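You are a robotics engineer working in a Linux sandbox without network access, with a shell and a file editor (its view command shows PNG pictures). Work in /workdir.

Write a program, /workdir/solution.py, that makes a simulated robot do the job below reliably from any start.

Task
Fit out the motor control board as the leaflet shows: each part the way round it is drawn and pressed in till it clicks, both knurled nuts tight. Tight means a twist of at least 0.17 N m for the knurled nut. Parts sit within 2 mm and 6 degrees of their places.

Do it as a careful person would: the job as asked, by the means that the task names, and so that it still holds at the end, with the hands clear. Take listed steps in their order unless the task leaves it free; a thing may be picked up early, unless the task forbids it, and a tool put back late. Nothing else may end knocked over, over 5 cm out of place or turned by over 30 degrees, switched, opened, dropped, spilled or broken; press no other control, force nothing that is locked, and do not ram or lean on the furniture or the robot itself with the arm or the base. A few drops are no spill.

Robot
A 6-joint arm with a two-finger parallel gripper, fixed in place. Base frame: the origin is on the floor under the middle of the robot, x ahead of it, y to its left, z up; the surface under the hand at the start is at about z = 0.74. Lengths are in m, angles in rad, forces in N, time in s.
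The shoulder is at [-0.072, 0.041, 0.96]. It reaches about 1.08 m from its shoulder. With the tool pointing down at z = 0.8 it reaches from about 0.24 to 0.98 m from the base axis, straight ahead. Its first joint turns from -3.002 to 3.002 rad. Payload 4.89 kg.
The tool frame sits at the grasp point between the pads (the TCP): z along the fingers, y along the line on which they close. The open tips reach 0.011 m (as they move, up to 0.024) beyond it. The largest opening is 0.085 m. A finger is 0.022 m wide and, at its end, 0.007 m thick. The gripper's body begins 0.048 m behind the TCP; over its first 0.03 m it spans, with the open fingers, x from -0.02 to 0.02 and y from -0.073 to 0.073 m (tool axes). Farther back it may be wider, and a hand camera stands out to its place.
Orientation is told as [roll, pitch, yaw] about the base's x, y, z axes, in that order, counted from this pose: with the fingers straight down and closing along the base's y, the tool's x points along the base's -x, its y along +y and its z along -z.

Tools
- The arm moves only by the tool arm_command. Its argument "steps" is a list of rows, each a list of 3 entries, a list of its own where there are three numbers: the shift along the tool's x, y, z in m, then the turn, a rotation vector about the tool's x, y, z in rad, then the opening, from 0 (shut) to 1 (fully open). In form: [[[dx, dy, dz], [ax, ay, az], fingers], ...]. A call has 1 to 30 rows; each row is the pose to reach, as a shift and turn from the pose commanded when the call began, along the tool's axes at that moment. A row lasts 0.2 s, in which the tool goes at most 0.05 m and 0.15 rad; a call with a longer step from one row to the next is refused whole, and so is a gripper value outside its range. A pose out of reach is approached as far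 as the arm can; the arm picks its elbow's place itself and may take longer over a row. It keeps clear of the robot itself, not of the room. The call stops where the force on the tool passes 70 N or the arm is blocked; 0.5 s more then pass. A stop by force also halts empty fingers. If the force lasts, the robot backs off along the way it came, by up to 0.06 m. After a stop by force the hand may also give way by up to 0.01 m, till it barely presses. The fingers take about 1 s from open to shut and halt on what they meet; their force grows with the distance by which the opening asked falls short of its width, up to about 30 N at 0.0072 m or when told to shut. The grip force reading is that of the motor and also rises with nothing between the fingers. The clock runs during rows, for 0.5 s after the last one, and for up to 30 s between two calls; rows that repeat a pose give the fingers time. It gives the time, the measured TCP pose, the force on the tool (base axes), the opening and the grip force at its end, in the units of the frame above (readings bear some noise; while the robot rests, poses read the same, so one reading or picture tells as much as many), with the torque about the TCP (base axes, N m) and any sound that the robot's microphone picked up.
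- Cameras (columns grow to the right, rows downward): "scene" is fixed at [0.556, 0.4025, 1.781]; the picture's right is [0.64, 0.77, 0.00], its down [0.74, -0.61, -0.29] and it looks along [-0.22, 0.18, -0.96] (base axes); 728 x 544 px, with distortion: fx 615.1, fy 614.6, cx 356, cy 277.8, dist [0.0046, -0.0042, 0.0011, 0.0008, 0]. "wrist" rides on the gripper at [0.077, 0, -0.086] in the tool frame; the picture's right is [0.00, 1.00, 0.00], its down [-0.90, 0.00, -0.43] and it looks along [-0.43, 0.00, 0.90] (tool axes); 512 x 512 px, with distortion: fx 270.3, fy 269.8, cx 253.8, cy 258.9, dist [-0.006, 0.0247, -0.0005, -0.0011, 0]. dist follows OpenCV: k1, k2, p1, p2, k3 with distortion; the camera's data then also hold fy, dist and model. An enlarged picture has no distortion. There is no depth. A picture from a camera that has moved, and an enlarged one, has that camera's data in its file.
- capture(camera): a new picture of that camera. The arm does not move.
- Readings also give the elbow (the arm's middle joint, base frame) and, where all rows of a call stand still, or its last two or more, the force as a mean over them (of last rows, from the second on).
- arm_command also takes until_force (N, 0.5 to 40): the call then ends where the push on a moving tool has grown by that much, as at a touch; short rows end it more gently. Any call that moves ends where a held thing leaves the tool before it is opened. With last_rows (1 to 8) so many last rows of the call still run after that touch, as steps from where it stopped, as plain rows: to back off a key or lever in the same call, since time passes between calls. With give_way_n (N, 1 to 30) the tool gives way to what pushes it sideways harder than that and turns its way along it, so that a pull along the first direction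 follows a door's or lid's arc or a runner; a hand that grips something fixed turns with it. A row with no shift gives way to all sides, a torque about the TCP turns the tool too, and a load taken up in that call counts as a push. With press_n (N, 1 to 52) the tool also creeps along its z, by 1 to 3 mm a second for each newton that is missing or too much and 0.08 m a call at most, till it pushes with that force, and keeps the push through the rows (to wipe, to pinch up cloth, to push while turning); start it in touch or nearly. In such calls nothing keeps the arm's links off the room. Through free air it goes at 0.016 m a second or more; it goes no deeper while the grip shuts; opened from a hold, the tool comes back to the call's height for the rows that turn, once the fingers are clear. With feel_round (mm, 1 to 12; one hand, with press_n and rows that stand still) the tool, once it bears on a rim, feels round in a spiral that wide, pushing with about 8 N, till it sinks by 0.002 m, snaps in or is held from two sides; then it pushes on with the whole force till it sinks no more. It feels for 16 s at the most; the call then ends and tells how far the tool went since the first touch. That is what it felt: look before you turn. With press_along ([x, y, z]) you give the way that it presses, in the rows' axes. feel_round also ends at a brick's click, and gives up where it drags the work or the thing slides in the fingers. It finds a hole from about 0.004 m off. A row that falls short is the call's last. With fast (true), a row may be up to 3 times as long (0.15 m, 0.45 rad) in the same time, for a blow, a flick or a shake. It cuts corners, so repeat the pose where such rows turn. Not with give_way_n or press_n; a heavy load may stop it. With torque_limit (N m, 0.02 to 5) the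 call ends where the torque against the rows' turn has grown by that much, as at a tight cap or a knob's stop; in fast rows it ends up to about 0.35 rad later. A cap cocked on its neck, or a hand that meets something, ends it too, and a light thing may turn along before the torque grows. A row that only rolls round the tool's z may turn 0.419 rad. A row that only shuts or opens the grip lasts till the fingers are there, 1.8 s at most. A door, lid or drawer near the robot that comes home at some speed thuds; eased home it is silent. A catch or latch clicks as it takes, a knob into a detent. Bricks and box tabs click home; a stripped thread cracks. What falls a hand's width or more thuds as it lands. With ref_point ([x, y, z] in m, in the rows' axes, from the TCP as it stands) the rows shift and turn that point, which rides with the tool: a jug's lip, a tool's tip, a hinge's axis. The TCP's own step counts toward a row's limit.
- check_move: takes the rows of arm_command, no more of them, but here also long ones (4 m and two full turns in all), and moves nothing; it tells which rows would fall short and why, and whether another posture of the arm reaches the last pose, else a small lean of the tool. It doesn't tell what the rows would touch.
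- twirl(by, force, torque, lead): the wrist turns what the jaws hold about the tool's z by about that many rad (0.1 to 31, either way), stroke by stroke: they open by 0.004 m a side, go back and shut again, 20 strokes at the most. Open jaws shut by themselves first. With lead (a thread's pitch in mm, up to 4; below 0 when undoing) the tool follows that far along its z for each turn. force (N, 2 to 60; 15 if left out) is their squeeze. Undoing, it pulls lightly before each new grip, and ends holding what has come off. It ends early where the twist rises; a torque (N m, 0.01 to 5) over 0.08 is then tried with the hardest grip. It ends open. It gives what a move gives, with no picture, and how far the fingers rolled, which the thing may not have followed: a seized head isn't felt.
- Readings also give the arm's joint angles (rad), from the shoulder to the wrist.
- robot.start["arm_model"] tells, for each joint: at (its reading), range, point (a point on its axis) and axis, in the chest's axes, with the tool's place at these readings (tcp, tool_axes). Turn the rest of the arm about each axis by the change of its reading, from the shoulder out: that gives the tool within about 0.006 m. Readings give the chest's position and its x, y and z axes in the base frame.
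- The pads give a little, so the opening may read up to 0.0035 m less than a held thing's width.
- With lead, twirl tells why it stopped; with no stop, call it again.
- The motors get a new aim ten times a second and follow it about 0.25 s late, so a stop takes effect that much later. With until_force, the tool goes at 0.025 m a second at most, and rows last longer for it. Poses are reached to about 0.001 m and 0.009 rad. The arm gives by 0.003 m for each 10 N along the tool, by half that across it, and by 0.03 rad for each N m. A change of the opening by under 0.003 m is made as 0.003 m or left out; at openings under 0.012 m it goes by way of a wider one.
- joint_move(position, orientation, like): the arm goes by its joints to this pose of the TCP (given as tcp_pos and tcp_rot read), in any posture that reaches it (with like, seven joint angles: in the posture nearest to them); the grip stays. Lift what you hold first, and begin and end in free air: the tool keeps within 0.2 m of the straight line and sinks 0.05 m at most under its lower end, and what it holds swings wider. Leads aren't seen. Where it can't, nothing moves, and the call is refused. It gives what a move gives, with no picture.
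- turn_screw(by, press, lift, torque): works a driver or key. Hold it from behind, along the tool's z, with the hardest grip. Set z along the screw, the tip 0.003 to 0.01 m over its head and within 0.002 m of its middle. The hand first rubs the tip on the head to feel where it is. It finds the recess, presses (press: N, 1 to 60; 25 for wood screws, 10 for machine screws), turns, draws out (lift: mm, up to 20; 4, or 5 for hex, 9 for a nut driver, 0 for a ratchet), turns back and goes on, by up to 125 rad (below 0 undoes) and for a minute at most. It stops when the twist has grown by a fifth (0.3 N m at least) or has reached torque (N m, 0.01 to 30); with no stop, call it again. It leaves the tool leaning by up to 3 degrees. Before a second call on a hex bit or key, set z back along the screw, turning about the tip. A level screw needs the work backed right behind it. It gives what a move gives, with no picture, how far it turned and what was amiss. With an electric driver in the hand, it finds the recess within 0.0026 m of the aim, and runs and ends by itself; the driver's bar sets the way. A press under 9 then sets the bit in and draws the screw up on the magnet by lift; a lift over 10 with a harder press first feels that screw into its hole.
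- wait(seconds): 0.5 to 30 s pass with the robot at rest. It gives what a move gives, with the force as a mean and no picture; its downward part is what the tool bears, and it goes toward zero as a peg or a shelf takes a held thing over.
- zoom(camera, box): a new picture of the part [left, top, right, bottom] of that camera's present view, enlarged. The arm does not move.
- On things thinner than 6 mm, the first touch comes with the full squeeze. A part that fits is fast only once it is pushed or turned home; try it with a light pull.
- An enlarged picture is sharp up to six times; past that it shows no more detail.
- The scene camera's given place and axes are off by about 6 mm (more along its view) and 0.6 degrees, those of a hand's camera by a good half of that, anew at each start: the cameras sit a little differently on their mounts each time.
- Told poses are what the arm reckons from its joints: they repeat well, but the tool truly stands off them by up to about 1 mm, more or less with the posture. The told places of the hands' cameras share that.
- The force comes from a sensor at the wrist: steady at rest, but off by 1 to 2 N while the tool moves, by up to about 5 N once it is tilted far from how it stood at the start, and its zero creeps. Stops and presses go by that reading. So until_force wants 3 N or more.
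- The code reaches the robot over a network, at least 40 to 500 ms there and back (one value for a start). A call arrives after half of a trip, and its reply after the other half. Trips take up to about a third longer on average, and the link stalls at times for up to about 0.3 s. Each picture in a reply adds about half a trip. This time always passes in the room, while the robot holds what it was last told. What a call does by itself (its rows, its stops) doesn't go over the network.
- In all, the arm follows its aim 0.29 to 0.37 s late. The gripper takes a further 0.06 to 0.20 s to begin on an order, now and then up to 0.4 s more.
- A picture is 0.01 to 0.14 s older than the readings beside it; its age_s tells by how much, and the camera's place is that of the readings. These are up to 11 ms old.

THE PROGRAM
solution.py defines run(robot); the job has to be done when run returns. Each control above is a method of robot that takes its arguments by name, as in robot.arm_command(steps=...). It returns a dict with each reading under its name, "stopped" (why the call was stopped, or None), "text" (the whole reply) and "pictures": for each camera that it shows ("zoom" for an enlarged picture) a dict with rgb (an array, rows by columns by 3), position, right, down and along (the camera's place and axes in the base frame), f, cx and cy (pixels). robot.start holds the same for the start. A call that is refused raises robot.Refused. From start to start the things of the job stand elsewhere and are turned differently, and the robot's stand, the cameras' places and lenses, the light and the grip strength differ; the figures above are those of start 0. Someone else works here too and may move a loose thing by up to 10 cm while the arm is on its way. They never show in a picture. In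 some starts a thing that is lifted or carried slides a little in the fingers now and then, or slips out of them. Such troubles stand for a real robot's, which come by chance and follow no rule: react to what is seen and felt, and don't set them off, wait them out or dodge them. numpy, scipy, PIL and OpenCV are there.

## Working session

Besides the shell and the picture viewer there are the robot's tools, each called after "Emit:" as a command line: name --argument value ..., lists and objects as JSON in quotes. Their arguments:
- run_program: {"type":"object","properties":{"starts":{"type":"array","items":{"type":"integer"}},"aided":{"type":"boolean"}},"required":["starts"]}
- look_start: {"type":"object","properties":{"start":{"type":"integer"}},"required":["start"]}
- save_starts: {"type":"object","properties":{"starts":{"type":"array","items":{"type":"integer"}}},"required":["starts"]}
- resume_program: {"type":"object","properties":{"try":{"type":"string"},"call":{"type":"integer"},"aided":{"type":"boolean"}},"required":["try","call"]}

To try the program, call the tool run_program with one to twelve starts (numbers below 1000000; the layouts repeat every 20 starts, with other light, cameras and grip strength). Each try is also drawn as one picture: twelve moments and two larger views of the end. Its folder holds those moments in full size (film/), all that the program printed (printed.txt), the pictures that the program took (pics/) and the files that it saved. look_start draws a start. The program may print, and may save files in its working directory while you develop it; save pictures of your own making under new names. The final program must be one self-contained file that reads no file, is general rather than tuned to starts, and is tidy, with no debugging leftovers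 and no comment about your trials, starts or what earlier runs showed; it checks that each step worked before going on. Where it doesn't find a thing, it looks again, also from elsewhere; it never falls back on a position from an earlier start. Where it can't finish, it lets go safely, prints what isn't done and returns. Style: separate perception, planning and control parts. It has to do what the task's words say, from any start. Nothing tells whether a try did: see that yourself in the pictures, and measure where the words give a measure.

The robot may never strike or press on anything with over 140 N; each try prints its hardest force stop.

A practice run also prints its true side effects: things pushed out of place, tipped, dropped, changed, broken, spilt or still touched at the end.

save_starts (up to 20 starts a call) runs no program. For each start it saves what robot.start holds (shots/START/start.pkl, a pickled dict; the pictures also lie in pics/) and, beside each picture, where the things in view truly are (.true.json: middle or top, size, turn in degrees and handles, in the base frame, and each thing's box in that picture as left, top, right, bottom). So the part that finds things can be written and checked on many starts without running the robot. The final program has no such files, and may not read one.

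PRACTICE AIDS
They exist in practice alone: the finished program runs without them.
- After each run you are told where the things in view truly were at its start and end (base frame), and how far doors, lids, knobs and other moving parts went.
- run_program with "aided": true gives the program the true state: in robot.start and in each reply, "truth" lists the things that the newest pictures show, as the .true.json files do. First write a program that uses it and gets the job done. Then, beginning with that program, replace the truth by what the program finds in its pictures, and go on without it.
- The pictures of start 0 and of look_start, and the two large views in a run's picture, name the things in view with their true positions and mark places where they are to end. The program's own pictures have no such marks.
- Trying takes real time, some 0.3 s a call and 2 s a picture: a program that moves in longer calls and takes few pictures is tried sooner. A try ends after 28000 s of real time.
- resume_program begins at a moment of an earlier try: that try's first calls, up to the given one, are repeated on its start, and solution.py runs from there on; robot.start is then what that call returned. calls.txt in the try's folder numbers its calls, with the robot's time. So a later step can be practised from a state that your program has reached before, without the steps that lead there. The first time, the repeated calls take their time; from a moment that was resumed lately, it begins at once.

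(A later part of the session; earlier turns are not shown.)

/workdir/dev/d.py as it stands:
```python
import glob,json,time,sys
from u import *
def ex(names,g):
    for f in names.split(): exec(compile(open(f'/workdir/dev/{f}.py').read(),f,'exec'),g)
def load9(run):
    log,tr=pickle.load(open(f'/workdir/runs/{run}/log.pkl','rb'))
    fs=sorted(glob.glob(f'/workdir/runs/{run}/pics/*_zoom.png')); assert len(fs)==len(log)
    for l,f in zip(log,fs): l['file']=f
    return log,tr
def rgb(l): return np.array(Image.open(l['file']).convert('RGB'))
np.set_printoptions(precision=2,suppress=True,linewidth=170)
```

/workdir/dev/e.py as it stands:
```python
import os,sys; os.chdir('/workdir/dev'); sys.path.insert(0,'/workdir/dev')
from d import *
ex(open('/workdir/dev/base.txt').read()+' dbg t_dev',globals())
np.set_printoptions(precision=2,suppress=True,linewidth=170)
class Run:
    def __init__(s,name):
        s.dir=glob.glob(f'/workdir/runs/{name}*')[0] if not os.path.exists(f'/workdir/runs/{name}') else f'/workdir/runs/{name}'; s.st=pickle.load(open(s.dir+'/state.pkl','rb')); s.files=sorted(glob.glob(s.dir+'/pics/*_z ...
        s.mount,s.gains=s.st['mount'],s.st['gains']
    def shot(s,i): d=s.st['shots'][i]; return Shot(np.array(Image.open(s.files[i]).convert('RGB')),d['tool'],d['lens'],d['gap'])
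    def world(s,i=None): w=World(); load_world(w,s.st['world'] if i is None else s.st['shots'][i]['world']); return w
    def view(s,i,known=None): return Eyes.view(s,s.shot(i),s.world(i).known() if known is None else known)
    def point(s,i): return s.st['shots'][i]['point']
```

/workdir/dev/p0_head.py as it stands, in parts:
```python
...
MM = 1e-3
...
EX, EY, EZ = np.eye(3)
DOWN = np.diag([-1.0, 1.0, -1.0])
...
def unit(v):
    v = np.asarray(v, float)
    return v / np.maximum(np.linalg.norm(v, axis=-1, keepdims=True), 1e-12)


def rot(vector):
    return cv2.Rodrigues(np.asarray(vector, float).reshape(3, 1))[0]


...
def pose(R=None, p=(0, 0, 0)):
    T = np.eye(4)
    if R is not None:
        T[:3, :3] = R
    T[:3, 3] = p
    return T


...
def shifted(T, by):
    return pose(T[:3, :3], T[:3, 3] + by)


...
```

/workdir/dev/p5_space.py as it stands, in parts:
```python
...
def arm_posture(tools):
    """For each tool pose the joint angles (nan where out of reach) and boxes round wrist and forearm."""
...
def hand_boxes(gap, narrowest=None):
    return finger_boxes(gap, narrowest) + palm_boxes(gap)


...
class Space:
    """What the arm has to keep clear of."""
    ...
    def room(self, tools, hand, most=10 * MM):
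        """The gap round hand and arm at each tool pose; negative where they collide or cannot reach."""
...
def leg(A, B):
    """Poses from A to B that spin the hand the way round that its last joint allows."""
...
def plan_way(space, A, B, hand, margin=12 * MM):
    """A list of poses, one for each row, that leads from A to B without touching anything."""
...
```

Emit:
run_program --starts '[1,2,3,6,8,10,11,12,13,14,15,17]'

```text
start 1: the program ran to its end; ended at 372 s after 144 calls; force stops 0; side effects: none; picture: runs/014_start1/film.png
truly, at the start (base frame, m): control board chassis middle [0.638, 0.335, 0.771], turned -90.0 degrees; fan bridge middle [0.577, 0.022, 0.756], turned -25.0 degrees; motor driver middle [0.503, 0.659, 0.751], turned -104.0 degrees; terminal block middle [0.547, 0.519, 0.754], turned -101.0 degrees; motor driver middle [0.579, 0.702, 0.754], turned -10.0 degrees; terminal block middle [0.69, 0.556, 0.754], turned -84.0 degrees; motor driver middle [0.61, 0.467, 0.756], turned -66.0 degrees; terminal block middle [0.65, 0.634, 0.754], turned 7.0 degrees; motor driver middle [0.547, 0.591, 0.756], turned -151.0 degrees; terminal block middle [0.44, 0.441, 0.746], turned 54.0 degrees; flat fuse middle [0.617, -0.108, 0.742], turned -97.0 degrees; flat fuse middle [0.529, 0.345, 0.742], turned -101.0 degrees; flat fuse middle [0.836, 0.072, 0.742], turned 127.0 degrees; relay middle [0.51, 0.192, 0.753], turned -29.0 degrees; processor card middle [0.716, 0.626, 0.761], turned -90.0 degrees; radio card middle [0.715, 0.525, 0.768], turned -90.0 degrees
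truly, at the end (base frame, m): control board chassis middle [0.638, 0.335, 0.771], turned -90.0 degrees; fan bridge middle [0.577, 0.022, 0.756], turned -25.0 degrees; motor driver middle [0.61, 0.467, 0.756], turned -66.0 degrees; flat fuse middle [0.617, -0.108, 0.742], turned -97.0 degrees; flat fuse middle [0.529, 0.345, 0.742], turned -101.0 degrees; flat fuse middle [0.836, 0.072, 0.742], turned 127.0 degrees; relay middle [0.51, 0.192, 0.753], turned -29.0 degrees; knurled nut middle [0.625, 0.108, 0.755], turned 39.0 degrees; knurled nut middle [0.474, 0.114, 0.747], turned 35.0 degrees; fuse board middle [0.648, 0.09, 0.748], turned -90.0 degrees; control board leaflet middle [0.873, 0.335, 0.873], turned -90.0 degrees
66 missing [] 438 58

start 2: the program ran to its end; ended at 370 s after 153 calls; force stops 0; side effects: none; picture: runs/014_start2/film.png
truly, at the start (base frame, m): control board chassis middle [0.638, 0.335, 0.771], turned -90.0 degrees; fan bridge middle [0.777, 0.026, 0.757], turned -15.0 degrees; motor driver middle [0.572, 0.715, 0.75], turned 174.0 degrees; terminal block middle [0.523, 0.484, 0.749], turned 56.0 degrees; motor driver middle [0.507, 0.689, 0.748], turned -133.0 degrees; terminal block middle [0.616, 0.581, 0.754], turned -173.0 degrees; motor driver middle [0.547, 0.576, 0.756], turned 162.0 degrees; terminal block middle [0.699, 0.562, 0.754], turned -15.0 degrees; motor driver middle [0.517, 0.395, 0.751], turned -6.0 degrees; terminal block middle [0.47, 0.555, 0.746], turned -137.0 degrees; flat fuse middle [0.728, 0.197, 0.75], turned 109.0 degrees; flat fuse middle [0.654, 0.205, 0.75], turned 142.0 degrees; flat fuse middle [0.736, 0.125, 0.75], turned -118.0 degrees; relay middle [0.489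, 0.215, 0.753], turned -6.0 degrees; processor card middle [0.686, 0.657, 0.756], turned -15.0 degrees; radio card middle [0.715, 0.525, 0.768], turned -90.0 degrees
truly, at the end (base frame, m): control board chassis middle [0.638, 0.335, 0.771], turned -90.0 degrees; fan bridge middle [0.777, 0.026, 0.757], turned -15.0 degrees; motor driver middle [0.572, 0.715, 0.75], turned 174.0 degrees; terminal block middle [0.523, 0.484, 0.749], turned 56.0 degrees; motor driver middle [0.507, 0.689, 0.748], turned -133.0 degrees; terminal block middle [0.616, 0.581, 0.754], turned -173.0 degrees; motor driver middle [0.547, 0.576, 0.756], turned 162.0 degrees; terminal block middle [0.699, 0.562, 0.754], turned -15.0 degrees; motor driver middle [0.517, 0.395, 0.751], turned -6.0 degrees; terminal block middle [0.47, 0.555, 0.746], turned -137.0 degrees; flat fuse middle [0.728, 0.197, 0.75], turned 109.0 degrees; flat fuse middle [0.654, 0.205, 0.75], turned 142.0 degrees; flat fuse middle [0.736, 0.125, 0.75], turned -118.0 degrees; relay middle [0.489, 0.215, 0.753], turned -6.0 degrees; processor card middle [0.686, 0.657, 0.756], turned -15.0 degrees; radio card middle [0.715, 0.525, 0.768], turned -90.0 degrees
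71 missing [] 469 62

start 3: the program ran to its end; ended at 339 s after 142 calls; force stops 0; side effects: none; picture: runs/014_start3/film.png
truly, at the start (base frame, m): control board chassis middle [0.738, 0.235, 0.771], turned -90.0 degrees; fan bridge middle [0.655, -0.11, 0.756], turned -178.0 degrees; motor driver middle [0.627, 0.561, 0.751], turned -179.0 degrees; terminal block middle [0.572, 0.318, 0.746], turned 154.0 degrees; motor driver middle [0.694, 0.617, 0.75], turned 155.0 degrees; terminal block middle [0.726, 0.515, 0.754], turned -23.0 degrees; motor driver middle [0.652, 0.49, 0.756], turned 90.0 degrees; terminal block middle [0.775, 0.43, 0.754], turned 160.0 degrees; motor driver middle [0.626, 0.275, 0.751], turned -146.0 degrees; terminal block middle [0.63, 0.204, 0.746], turned 157.0 degrees; flat fuse middle [0.883, -0.043, 0.742], turned -45.0 degrees; flat fuse middle [0.644, 0.33, 0.742], turned -148.0 degrees; flat fuse middle [0.797, -0.164, 0.742], turned -6.0 degrees; relay middle [0.621, 0.031, 0.755], turned -71.0 degrees; processor card middle [0.604, 0.456, 0.749], turned -105.0 degrees; radio card middle [0.815, 0.425, 0.768], turned -90.0 degrees
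truly, at the end (base frame, m): control board chassis middle [0.738, 0.235, 0.771], turned -90.0 degrees; fan bridge middle [0.655, -0.11, 0.756], turned -178.0 degrees; motor driver middle [0.627, 0.561, 0.751], turned -179.0 degrees; terminal block middle [0.572, 0.318, 0.746], turned 154.0 degrees; motor driver middle [0.694, 0.617, 0.75], turned 155.0 degrees; terminal block middle [0.726, 0.515, 0.754], turned -23.0 degrees; motor driver middle [0.652, 0.49, 0.756], turned 90.0 degrees; terminal block middle [0.775, 0.43, 0.754], turned 160.0 degrees; motor driver middle [0.626, 0.275, 0.751], turned -146.0 degrees; terminal block middle [0.63, 0.204, 0.746], turned 157.0 degrees; flat fuse middle [0.883, -0.043, 0.742], turned -45.0 degrees; flat fuse middle [0.644, 0.33, 0.742], turned -148.0 degrees; flat fuse middle [0.797, -0.164, 0.742], turned -6.0 degrees; relay middle [0.621, 0.031, 0.755], turned -71.0 degrees; processor card middle [0.604, 0.456, 0.749], turned -105.0 degrees; radio card middle [0.815, 0.425, 0.768], turned -90.0 degrees
66 missing [] 451 60

start 6: the program ran to its end; ended at 389 s after 153 calls; force stops 0; side effects: none; picture: runs/014_start6/film.png
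truly, at the start (base frame, m): control board chassis middle [0.638, 0.435, 0.771], turned -90.0 degrees; fan bridge middle [0.757, 0.12, 0.758], turned -31.0 degrees; motor driver middle [0.512, 0.743, 0.751], turned 86.0 degrees; terminal block middle [0.519, 0.688, 0.75], turned 121.0 degrees; motor driver middle [0.494, 0.701, 0.751], turned -8.0 degrees; terminal block middle [0.686, 0.678, 0.754], turned 65.0 degrees; motor driver middle [0.516, 0.438, 0.751], turned -97.0 degrees; terminal block middle [0.638, 0.632, 0.754], turned -121.0 degrees; motor driver middle [0.571, 0.685, 0.756], turned -131.0 degrees; terminal block middle [0.717, 0.574, 0.754], turned 122.0 degrees; flat fuse middle [0.489, 0.112, 0.742], turned 113.0 degrees; flat fuse middle [0.525, 0.268, 0.742], turned 171.0 degrees; flat fuse middle [0.56, 0.236, 0.75], turned -160.0 degrees; relay middle [0.535, 0.329, 0.753], turned -65.0 degrees; processor card middle [0.523, 0.522, 0.749], turned 52.0 degrees; radio card middle [0.715, 0.625, 0.768], turned -90.0 degrees
truly, at the end (base frame, m): control board chassis middle [0.638, 0.435, 0.771], turned -90.0 degrees; fan bridge middle [0.757, 0.12, 0.758], turned -31.0 degrees; motor driver middle [0.512, 0.743, 0.751], turned 86.0 degrees; terminal block middle [0.519, 0.688, 0.75], turned 121.0 degrees; motor driver middle [0.494, 0.701, 0.751], turned -8.0 degrees; terminal block middle [0.686, 0.678, 0.754], turned 65.0 degrees; motor driver middle [0.516, 0.438, 0.751], turned -97.0 degrees; terminal block middle [0.638, 0.632, 0.754], turned -121.0 degrees; motor driver middle [0.571, 0.685, 0.756], turned -131.0 degrees; terminal block middle [0.717, 0.574, 0.754], turned 122.0 degrees; flat fuse middle [0.489, 0.112, 0.742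], turned 113.0 degrees; flat fuse middle [0.525, 0.268, 0.742], turned 171.0 degrees; flat fuse middle [0.56, 0.236, 0.75], turned -160.0 degrees; relay middle [0.535, 0.329, 0.753], turned -65.0 degrees; processor card middle [0.523, 0.522, 0.749], turned 52.0 degrees; radio card middle [0.715, 0.625, 0.768], turned -90.0 degrees
71 missing [] 501 76

start 8: the program ran to its end; ended at 352 s after 145 calls; force stops 0; side effects: none; picture: runs/014_start8/film.png
truly, at the start (base frame, m): control board chassis middle [0.651, 0.297, 0.771], turned 53.0 degrees; fan bridge middle [0.901, 0.18, 0.763], turned -45.0 degrees; motor driver middle [0.413, 0.427, 0.756], turned -141.0 degrees; terminal block middle [0.465, 0.392, 0.754], turned -134.0 degrees; motor driver middle [0.331, 0.436, 0.748], turned -32.0 degrees; terminal block middle [0.487, 0.469, 0.754], turned -147.0 degrees; motor driver middle [0.465, 0.289, 0.751], turned -38.0 degrees; terminal block middle [0.561, 0.466, 0.754], turned 78.0 degrees; motor driver middle [0.621, 0.443, 0.756], turned 51.0 degrees; terminal block middle [0.422, 0.319, 0.746], turned 86.0 degrees; flat fuse middle [0.907, -0.057, 0.742], turned -129.0 degrees; flat fuse middle [0.682, 0.095, 0.742], turned 139.0 degrees; flat fuse middle [0.981, 0.261, 0.742], turned 59.0 degrees; relay middle [0.714, 0.19, 0.753], turned -37.0 degrees; processor card middle [0.472, 0.579, 0.756], turned 34.0 degrees; radio card middle [0.591, 0.488, 0.768], turned -44.0 degrees
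truly, at the end (base frame, m): control board chassis middle [0.651, 0.297, 0.771], turned 53.0 degrees; fan bridge middle [0.901, 0.18, 0.763], turned -45.0 degrees; motor driver middle [0.413, 0.427, 0.756], turned -141.0 degrees; terminal block middle [0.465, 0.392, 0.754], turned -134.0 degrees; motor driver middle [0.331, 0.436, 0.748], turned -32.0 degrees; terminal block middle [0.487, 0.469, 0.754], turned -147.0 degrees; motor driver middle [0.465, 0.289, 0.751], turned -38.0 degrees; terminal block middle [0.561, 0.466, 0.754], turned 78.0 degrees; motor driver middle [0.621, 0.443, 0.756], turned 51.0 degrees; flat fuse middle [0.907, -0.057, 0.742], turned -129.0 degrees; flat fuse middle [0.981, 0.261, 0.742], turned 59.0 degrees; relay middle [0.714, 0.19, 0.753], turned -37.0 degrees; processor card middle [0.472, 0.579, 0.756], turned 34.0 degrees; radio card middle [0.591, 0.488, 0.768], turned -44.0 degrees; knurled nut middle [0.818, 0.125, 0.755], turned -145.0 degrees; fuse board middle [0.854, 0.133, 0.748], turned -45.0 degrees
66 missing [] 437 59

start 10: the program ran to its end; ended at 352 s after 144 calls; force stops 0; side effects: none; picture: runs/014_start10/film.png
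truly, at the start (base frame, m): control board chassis middle [0.315, 0.688, 0.771], turned 0.0 degrees; fan bridge middle [0.722, 0.775, 0.756], turned 22.0 degrees; motor driver middle [0.012, 0.629, 0.756], turned -119.0 degrees; terminal block middle [0.161, 0.591, 0.754], turned 41.0 degrees; motor driver middle [0.033, 0.547, 0.751], turned -43.0 degrees; terminal block middle [0.056, 0.688, 0.754], turned -165.0 degrees; motor driver middle [0.14, 0.534, 0.751], turned -23.0 degrees; terminal block middle [0.091, 0.731, 0.754], turned -147.0 degrees; motor driver middle [0.136, 0.67, 0.756], turned 159.0 degrees; terminal block middle [0.46, 0.546, 0.746], turned 156.0 degrees; flat fuse middle [0.607, 0.614, 0.75], turned 173.0 degrees; flat fuse middle [0.41, 0.571, 0.742], turned -162.0 degrees; flat fuse middle [0.512, 0.798, 0.75], turned -11.0 degrees; relay middle [0.356, 0.579, 0.753], turned -50.0 degrees; processor card middle [-0.015, 0.744, 0.756], turned -10.0 degrees; radio card middle [0.125, 0.765, 0.768], turned 0.0 degrees
truly, at the end (base frame, m): control board chassis middle [0.315, 0.688, 0.771], turned 0.0 degrees; fan bridge middle [0.722, 0.775, 0.756], turned 22.0 degrees; terminal block middle [0.161, 0.591, 0.754], turned 41.0 degrees; motor driver middle [0.14, 0.534, 0.751], turned -23.0 degrees; motor driver middle [0.136, 0.67, 0.756], turned 159.0 degrees; terminal block middle [0.46, 0.546, 0.746], turned 156.0 degrees; flat fuse middle [0.607, 0.614, 0.75], turned 173.0 degrees; flat fuse middle [0.41, 0.571, 0.742], turned -162.0 degrees; flat fuse middle [0.512, 0.798, 0.75], turned -11.0 degrees; relay middle [0.356, 0.579, 0.753], turned -50.0 degrees; knurled nut middle [0.551, 0.719, 0.755], turned 119.0 degrees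; knurled nut middle [0.532, 0.521, 0.747], turned -21.0 degrees; fuse board middle [0.596, 0.696, 0.748], turned -2.0 degrees; control board leaflet middle [0.323, 0.931, 0.873], turned 0.0 degrees
65 missing [] 458 58

start 11: the program ran to its end; ended at 357 s after 141 calls; force stops 0; side effects: none; picture: runs/014_start11/film.png
truly, at the start (base frame, m): control board chassis middle [0.638, -0.215, 0.771], turned -90.0 degrees; fan bridge middle [0.489, -0.557, 0.748], turned 113.0 degrees; motor driver middle [0.5, 0.077, 0.751], turned -139.0 degrees; terminal block middle [0.554, 0.012, 0.754], turned 3.0 degrees; motor driver middle [0.519, 0.17, 0.751], turned 144.0 degrees; terminal block middle [0.652, 0.058, 0.762], turned -90.0 degrees; motor driver middle [0.717, 0.123, 0.756], turned 5.0 degrees; terminal block middle [0.699, 0.015, 0.754], turned -67.0 degrees; motor driver middle [0.489, 0.0, 0.751], turned 178.0 degrees; terminal block middle [0.61, -0.064, 0.754], turned -134.0 degrees; flat fuse middle [0.868, -0.468, 0.742], turned -163.0 degrees; flat fuse middle [0.521, -0.305, 0.742], turned -76.0 degrees; flat fuse middle [0.673, -0.591, 0.75], turned -102.0 degrees; relay middle [0.619, -0.393, 0.761], turned 12.0 degrees; processor card middle [0.716, 0.076, 0.761], turned -90.0 degrees; radio card middle [0.715, -0.025, 0.768], turned -90.0 degrees
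truly, at the end (base frame, m): control board chassis middle [0.638, -0.215, 0.771], turned -90.0 degrees; fan bridge middle [0.489, -0.557, 0.748], turned 113.0 degrees; motor driver middle [0.5, 0.077, 0.751], turned -139.0 degrees; motor driver middle [0.519, 0.17, 0.751], turned 144.0 degrees; motor driver middle [0.717, 0.123, 0.756], turned 5.0 degrees; terminal block middle [0.699, 0.015, 0.754], turned -67.0 degrees; motor driver middle [0.489, 0.0, 0.751], turned 178.0 degrees; terminal block middle [0.61, -0.064, 0.754], turned -134.0 degrees; flat fuse middle [0.868, -0.468, 0.742], turned -163.0 degrees; flat fuse middle [0.521, -0.305, 0.742], turned -76.0 degrees; flat fuse middle [0.673, -0.591, 0.75], turned -102.0 degrees; relay middle [0.619, -0.393, 0.761], turned 12.0 degrees; processor card middle [0.716, 0.076, 0.761], turned -90.0 degrees; knurled nut middle [0.697, -0.476, 0.755], turned -133.0 degrees; knurled nut middle [0.747, -0.591, 0.755], turned -60.0 degrees; fuse board middle [0.646, -0.494, 0.748], turned -91.0 degrees
65 missing [] 435 57

start 12: the program ran to its end; ended at 340 s after 141 calls; force stops 0; side effects: none; picture: runs/014_start12/film.png
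truly, at the start (base frame, m): control board chassis middle [0.675, 0.37, 0.771], turned -43.0 degrees; fan bridge middle [0.943, 0.139, 0.756], turned -47.0 degrees; motor driver middle [0.401, 0.459, 0.751], turned -17.0 degrees; terminal block middle [0.451, 0.612, 0.762], turned -45.0 degrees; motor driver middle [0.33, 0.572, 0.75], turned -142.0 degrees; terminal block middle [0.496, 0.529, 0.754], turned 71.0 degrees; motor driver middle [0.455, 0.416, 0.748], turned 134.0 degrees; terminal block middle [0.564, 0.578, 0.754], turned 15.0 degrees; motor driver middle [0.472, 0.395, 0.751], turned -156.0 degrees; terminal block middle [0.58, 0.306, 0.746], turned 155.0 degrees; flat fuse middle [0.807, 0.385, 0.742], turned 74.0 degrees; flat fuse middle [0.546, 0.342, 0.742], turned -91.0 degrees; flat fuse middle [0.957, 0.194, 0.75], turned -110.0 degrees; relay middle [0.674, 0.203, 0.753], turned 79.0 degrees; processor card middle [0.467, 0.659, 0.756], turned -69.0 degrees; radio card middle [0.594, 0.559, 0.768], turned -45.0 degrees
truly, at the end (base frame, m): control board chassis middle [0.675, 0.37, 0.771], turned -43.0 degrees; fan bridge middle [0.943, 0.139, 0.756], turned -47.0 degrees; motor driver middle [0.401, 0.459, 0.751], turned -17.0 degrees; terminal block middle [0.451, 0.612, 0.762], turned -45.0 degrees; motor driver middle [0.33, 0.572, 0.75], turned -142.0 degrees; terminal block middle [0.496, 0.529, 0.754], turned 71.0 degrees; motor driver middle [0.455, 0.416, 0.748], turned 134.0 degrees; terminal block middle [0.564, 0.578, 0.754], turned 15.0 degrees; motor driver middle [0.472, 0.395, 0.751], turned -156.0 degrees; terminal block middle [0.58, 0.306, 0.746], turned 155.0 degrees; flat fuse middle [0.807, 0.385, 0.742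], turned 74.0 degrees; flat fuse middle [0.546, 0.342, 0.742], turned -91.0 degrees; flat fuse middle [0.957, 0.194, 0.75], turned -110.0 degrees; relay middle [0.674, 0.203, 0.753], turned 79.0 degrees; processor card middle [0.467, 0.659, 0.756], turned -69.0 degrees; radio card middle [0.594, 0.559, 0.768], turned -45.0 degrees
65 missing [] 420 59

start 13: the program ran to its end; ended at 369 s after 140 calls; force stops 0; side effects: none; picture: runs/014_start13/film.png
truly, at the start (base frame, m): control board chassis middle [0.709, 0.264, 0.771], turned -45.0 degrees; fan bridge middle [0.996, 0.041, 0.756], turned 37.0 degrees; motor driver middle [0.359, 0.437, 0.751], turned 174.0 degrees; terminal block middle [0.456, 0.202, 0.746], turned 14.0 degrees; motor driver middle [0.391, 0.486, 0.75], turned 14.0 degrees; terminal block middle [0.526, 0.467, 0.762], turned -45.0 degrees; motor driver middle [0.643, 0.399, 0.756], turned -67.0 degrees; terminal block middle [0.595, 0.431, 0.754], turned 126.0 degrees; motor driver middle [0.556, 0.223, 0.751], turned -163.0 degrees; terminal block middle [0.656, 0.114, 0.746], turned -94.0 degrees; flat fuse middle [0.88, -0.001, 0.75], turned 139.0 degrees; flat fuse middle [0.575, 0.245, 0.742], turned 96.0 degrees; flat fuse middle [0.804, -0.048, 0.742], turned -153.0 degrees; relay middle [0.713, 0.049, 0.753], turned 67.0 degrees; processor card middle [0.521, 0.541, 0.756], turned 92.0 degrees; radio card middle [0.629, 0.453, 0.768], turned -45.0 degrees
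truly, at the end (base frame, m): control board chassis middle [0.709, 0.264, 0.771], turned -45.0 degrees; fan bridge middle [0.996, 0.041, 0.756], turned 37.0 degrees; motor driver middle [0.359, 0.437, 0.751], turned 174.0 degrees; terminal block middle [0.456, 0.202, 0.746], turned 14.0 degrees; motor driver middle [0.391, 0.486, 0.75], turned 14.0 degrees; terminal block middle [0.526, 0.467, 0.762], turned -45.0 degrees; motor driver middle [0.643, 0.399, 0.756], turned -67.0 degrees; terminal block middle [0.595, 0.431, 0.754], turned 126.0 degrees; motor driver middle [0.556, 0.223, 0.751], turned -163.0 degrees; terminal block middle [0.656, 0.114, 0.746], turned -94.0 degrees; flat fuse middle [0.88, -0.001, 0.75], turned 139.0 degrees; flat fuse middle [0.575, 0.245, 0.742], turned 96.0 degrees; flat fuse middle [0.804, -0.048, 0.742], turned -153.0 degrees; relay middle [0.713, 0.049, 0.753], turned 67.0 degrees; processor card middle [0.521, 0.541, 0.756], turned 92.0 degrees; radio card middle [0.629, 0.453, 0.768], turned -45.0 degrees
65 missing [] 452 59

start 14: the program ran to its end; ended at 370 s after 146 calls; force stops 0; side effects: none; picture: runs/014_start14/film.png
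truly, at the start (base frame, m): control board chassis middle [0.315, 0.688, 0.771], turned 0.0 degrees; fan bridge middle [0.7, 0.706, 0.752], turned -85.0 degrees; motor driver middle [-0.068, 0.61, 0.751], turned -92.0 degrees; terminal block middle [0.196, 0.533, 0.746], turned -136.0 degrees; motor driver middle [0.01, 0.523, 0.751], turned -9.0 degrees; terminal block middle [0.066, 0.716, 0.754], turned 88.0 degrees; motor driver middle [-0.034, 0.72, 0.756], turned 155.0 degrees; terminal block middle [0.098, 0.702, 0.762], turned 90.0 degrees; motor driver middle [0.084, 0.557, 0.751], turned 116.0 degrees; terminal block middle [0.16, 0.749, 0.754], turned -174.0 degrees; flat fuse middle [0.579, 0.877, 0.742], turned -178.0 degrees; flat fuse middle [0.466, 0.536, 0.742], turned -17.0 degrees; flat fuse middle [0.641, 0.801, 0.75], turned -102.0 degrees; relay middle [0.309, 0.559, 0.753], turned 168.0 degrees; processor card middle [0.025, 0.766, 0.761], turned 0.0 degrees; radio card middle [0.125, 0.765, 0.768], turned 0.0 degrees
truly, at the end (base frame, m): control board chassis middle [0.315, 0.688, 0.771], turned 0.0 degrees; fan bridge middle [0.7, 0.706, 0.752], turned -85.0 degrees; motor driver middle [-0.068, 0.61, 0.751], turned -92.0 degrees; terminal block middle [0.196, 0.533, 0.746], turned -136.0 degrees; motor driver middle [0.01, 0.523, 0.751], turned -9.0 degrees; terminal block middle [0.066, 0.716, 0.754], turned 88.0 degrees; motor driver middle [-0.034, 0.72, 0.756], turned 155.0 degrees; terminal block middle [0.098, 0.702, 0.762], turned 90.0 degrees; motor driver middle [0.084, 0.557, 0.751], turned 116.0 degrees; terminal block middle [0.16, 0.749, 0.754], turned -174.0 degrees; flat fuse middle [0.579, 0.877, 0.742], turned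 -178.0 degrees; flat fuse middle [0.466, 0.536, 0.742], turned -17.0 degrees; flat fuse middle [0.641, 0.801, 0.75], turned -102.0 degrees; relay middle [0.309, 0.559, 0.753], turned 168.0 degrees; processor card middle [0.025, 0.766, 0.761], turned 0.0 degrees; radio card middle [0.125, 0.765, 0.768], turned 0.0 degrees
66 missing [] 477 59

start 15: the program ran to its end; ended at 392 s after 141 calls; force stops 0; side effects: none; picture: runs/014_start15/film.png
truly, at the start (base frame, m): control board chassis middle [0.679, 0.319, 0.771], turned 48.0 degrees; fan bridge middle [0.846, -0.025, 0.753], turned -178.0 degrees; motor driver middle [0.361, 0.456, 0.751], turned -78.0 degrees; terminal block middle [0.479, 0.277, 0.746], turned 99.0 degrees; motor driver middle [0.402, 0.485, 0.751], turned -21.0 degrees; terminal block middle [0.583, 0.537, 0.754], turned 127.0 degrees; motor driver middle [0.477, 0.447, 0.756], turned -165.0 degrees; terminal block middle [0.525, 0.518, 0.754], turned 152.0 degrees; motor driver middle [0.434, 0.428, 0.751], turned 149.0 degrees; terminal block middle [0.641, 0.464, 0.754], turned 23.0 degrees; flat fuse middle [1.056, 0.332, 0.742], turned -51.0 degrees; flat fuse middle [0.825, 0.214, 0.75], turned 88.0 degrees; flat fuse middle [0.764, 0.058, 0.746], turned 178.0 degrees; relay middle [0.693, 0.136, 0.755], turned -158.0 degrees; processor card middle [0.47, 0.536, 0.756], turned -142.0 degrees; radio card middle [0.629, 0.523, 0.768], turned -45.0 degrees
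truly, at the end (base frame, m): control board chassis middle [0.679, 0.319, 0.771], turned 48.0 degrees; fan bridge middle [0.846, -0.025, 0.753], turned -178.0 degrees; motor driver middle [0.361, 0.456, 0.751], turned -78.0 degrees; terminal block middle [0.479, 0.277, 0.746], turned 99.0 degrees; motor driver middle [0.402, 0.485, 0.751], turned -21.0 degrees; terminal block middle [0.583, 0.537, 0.754], turned 127.0 degrees; motor driver middle [0.477, 0.447, 0.756], turned -165.0 degrees; terminal block middle [0.525, 0.518, 0.754], turned 152.0 degrees; motor driver middle [0.434, 0.428, 0.751], turned 149.0 degrees; terminal block middle [0.641, 0.464, 0.754], turned 23.0 degrees; flat fuse middle [1.056, 0.332, 0.742], turned -51.0 degrees; flat fuse middle [0.825, 0.214, 0.75], turned 88.0 degrees; flat fuse middle [0.764, 0.058, 0.746], turned 178.0 degrees; relay middle [0.693, 0.136, 0.755], turned -158.0 degrees; processor card middle [0.47, 0.536, 0.756], turned -142.0 degrees; radio card middle [0.629, 0.523, 0.768], turned -45.0 degrees
65 missing [] 487 57

start 17: the program ran to its end; ended at 382 s after 143 calls; force stops 0; side effects: none; picture: runs/014_start17/film.png
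truly, at the start (base frame, m): control board chassis middle [0.709, 0.334, 0.771], turned -45.0 degrees; fan bridge middle [0.936, 0.21, 0.763], turned -46.0 degrees; motor driver middle [0.417, 0.439, 0.751], turned 96.0 degrees; terminal block middle [0.494, 0.302, 0.746], turned 87.0 degrees; motor driver middle [0.362, 0.474, 0.751], turned -35.0 degrees; terminal block middle [0.547, 0.504, 0.754], turned -52.0 degrees; motor driver middle [0.539, 0.307, 0.751], turned -78.0 degrees; terminal block middle [0.571, 0.53, 0.754], turned -93.0 degrees; motor driver middle [0.616, 0.482, 0.756], turned 159.0 degrees; terminal block middle [0.44, 0.401, 0.746], turned 115.0 degrees; flat fuse middle [1.016, 0.279, 0.742], turned -81.0 degrees; flat fuse middle [0.594, 0.101, 0.742], turned 120.0 degrees; flat fuse middle [0.874, 0.03, 0.75], turned 21.0 degrees; relay middle [0.687, 0.212, 0.753], turned -38.0 degrees; processor card middle [0.587, 0.445, 0.756], turned 74.0 degrees; radio card middle [0.629, 0.523, 0.768], turned -45.0 degrees
truly, at the end (base frame, m): control board chassis middle [0.709, 0.334, 0.771], turned -45.0 degrees; fan bridge middle [0.936, 0.21, 0.763], turned -46.0 degrees; motor driver middle [0.417, 0.439, 0.751], turned 96.0 degrees; terminal block middle [0.494, 0.302, 0.746], turned 87.0 degrees; motor driver middle [0.362, 0.474, 0.751], turned -35.0 degrees; terminal block middle [0.547, 0.504, 0.754], turned -52.0 degrees; motor driver middle [0.539, 0.307, 0.751], turned -78.0 degrees; terminal block middle [0.571, 0.53, 0.754], turned -93.0 degrees; motor driver middle [0.616, 0.482, 0.756], turned 159.0 degrees; terminal block middle [0.44, 0.401, 0.746], turned 115.0 degrees; flat fuse middle [1.016, 0.279, 0.742],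 turned -81.0 degrees; flat fuse middle [0.594, 0.101, 0.742], turned 120.0 degrees; flat fuse middle [0.874, 0.03, 0.75], turned 21.0 degrees; relay middle [0.687, 0.212, 0.753], turned -38.0 degrees; processor card middle [0.587, 0.445, 0.756], turned 74.0 degrees; radio card middle [0.629, 0.523, 0.768], turned -45.0 degrees
67 missing [] 479 59
```

```bash
cd /workdir/dev; sed -i 's/sv.map=TableMap.*spots=sv.free_spots()/spots=r.st.get("spots")\n    if spots is None: sv.map=TableMap([r.view(i,[]) for i in idx],w.board.T[:3,3],.72,w.table); spots=sv.free_spots()/; s/    print(s,len(idx).*/    print(s,len(spots),end="; ")/' embed.py; OMP_NUM_THREADS=1 python3 embed.py $(cd ../runs; ls -d 014_start*); cat > /tmp/s.py <<'E'
exec(open('/workdir/dev/e.py').read())
r=Run('013_start9'); w=r.world(2); A=r.shot(2).tool
A=shifted(A,-22*MM*EZ+35*MM*unit(EZ-A[:3,2])); sp=Space(w); hand=hand_boxes(.028)
print(A,arm_posture(A[None])[0],sp.room(A,hand))
B=pose(rot(EZ*.5)@DOWN,[.527,.222,.83])
for yaw in (.5,2,3.5,5):
  B=pose(rot(EZ*yaw)@DOWN,[.527,.222,.83])
  print(arm_posture(B[None])[0], plan_way(sp,A,B,hand) is not None)
  P=np.array(leg(shifted(A,.1*EZ),shifted(B,.1*EZ))); print(arm_posture(P)[0][::6].T, sp.room(P,hand)[::6])
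E
OMP_NUM_THREADS=1 python3 /tmp/s.py | head -50; grep -E "^(9|14|15) " ../runs/013_start9/texts.txt | grep -o "joint angles[^/]*"
```

```text
1 10; 10 10; 11 10; 12 10; 13 10; 14 10; 15 10; 17 10; 2 10; 3 10; 6 10; 8 10; [[ 0.22 -0.87  0.45  0.51]
 [-0.37 -0.5  -0.78  0.26]
 [ 0.91  0.   -0.42  0.8 ]
 [ 0.    0.    0.    1.  ]] [[nan nan nan nan nan nan]] [-1.]
[[ 0.18  0.33  2.08  2.41  1.57 -0.32]] False
[[  nan   nan   nan   nan   nan  0.46  0.41  0.35  0.29  0.23]
 [  nan   nan   nan   nan   nan  0.26  0.23  0.2   0.18  0.16]
 [  nan   nan   nan   nan   nan  2.01  2.01  2.    2.    1.98]
 [  nan   nan   nan   nan   nan  2.31  2.29  2.26  2.22  2.17]
 [  nan   nan   nan   nan   nan  2.12  2.    1.89  1.77  1.66]
 [  nan   nan   nan   nan   nan -0.82 -0.71 -0.61 -0.51 -0.4 ]] [-1.   -1.   -1.   -1.   -1.    0.01  0.01  0.01  0.01  0.01]
[[ 0.18  0.33  2.08  2.41  1.57 -1.82]] False
[[  nan  0.59  0.48  0.36  0.23]
 [  nan  0.37  0.27  0.2   0.16]
 [  nan  2.    2.01  2.    1.98]
 [  nan  2.3   2.31  2.26  2.17]
 [  nan  2.41  2.16  1.9   1.65]
 [  nan -1.45 -1.58 -1.68 -1.78]] [-1.    0.01  0.01  0.01  0.01]
[[0.18 0.33 2.08 2.41 1.57 2.96]] False
[[  nan  0.64  0.6   0.55  0.5   0.45  0.39  0.33   nan   nan]
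 [  nan  0.43  0.38  0.33  0.29  0.25  0.22  0.19   nan   nan]
 [  nan  1.99  2.    2.01  2.01  2.01  2.01  2.     nan   nan]
 [  nan  2.24  2.29  2.31  2.31  2.3   2.28  2.25   nan   nan]
 [  nan  2.55  2.44  2.32  2.21  2.09  1.96  1.84   nan   nan]
 [  nan -1.53 -1.77 -2.   -2.21 -2.42 -2.63 -2.83   nan   nan]] [-1.    0.01  0.01  0.01  0.01  0.01  0.01  0.01 -1.   -1.  ]
[[0.18 0.33 2.08 2.41 1.57 1.46]] False
[[  nan  0.65  0.63  0.6   0.58  0.54  0.51   nan  0.44  0.4   0.36  0.32  0.28  0.24  0.2 ]
 [  nan  0.45  0.42  0.39  0.35  0.32  0.3    nan  0.24  0.22  0.2   0.19  0.17  0.17  0.16]
 [  nan  1.98  1.99  2.    2.    2.01  2.01   nan  2.01  2.01  2.    2.    1.99  1.98  1.97]
 [  nan  2.21  2.25  2.28  2.3   2.31  2.31   nan  2.3   2.28  2.26  2.24  2.21  2.18  2.14]
 [  nan  2.6   2.53  2.45  2.38  2.3   2.22   nan  2.06  1.98  1.9   1.83  1.75  1.67  1.6 ]
 [  nan -1.55 -1.82 -2.08 -2.33 -2.58 -2.82   nan  2.98  2.74  2.5   2.26  2.02  1.79  1.55]] [-1.    0.01  0.01  0.01  0.01  0.01  0.01 -1.    0.01  0.01  0.01  0.01  0.01  0.01  0.01]
joint angles: [0.646, 0.724, 0.0, 2.002, 2.468, 2.684, -1.29] 
joint angles: [0.651, 0.785, 0.0, 1.993, 2.52, 2.688, -1.278] 
joint angles: [0.684, 0.71, 0.0, 1.981, 2.365, 2.679, -1.206] 
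```

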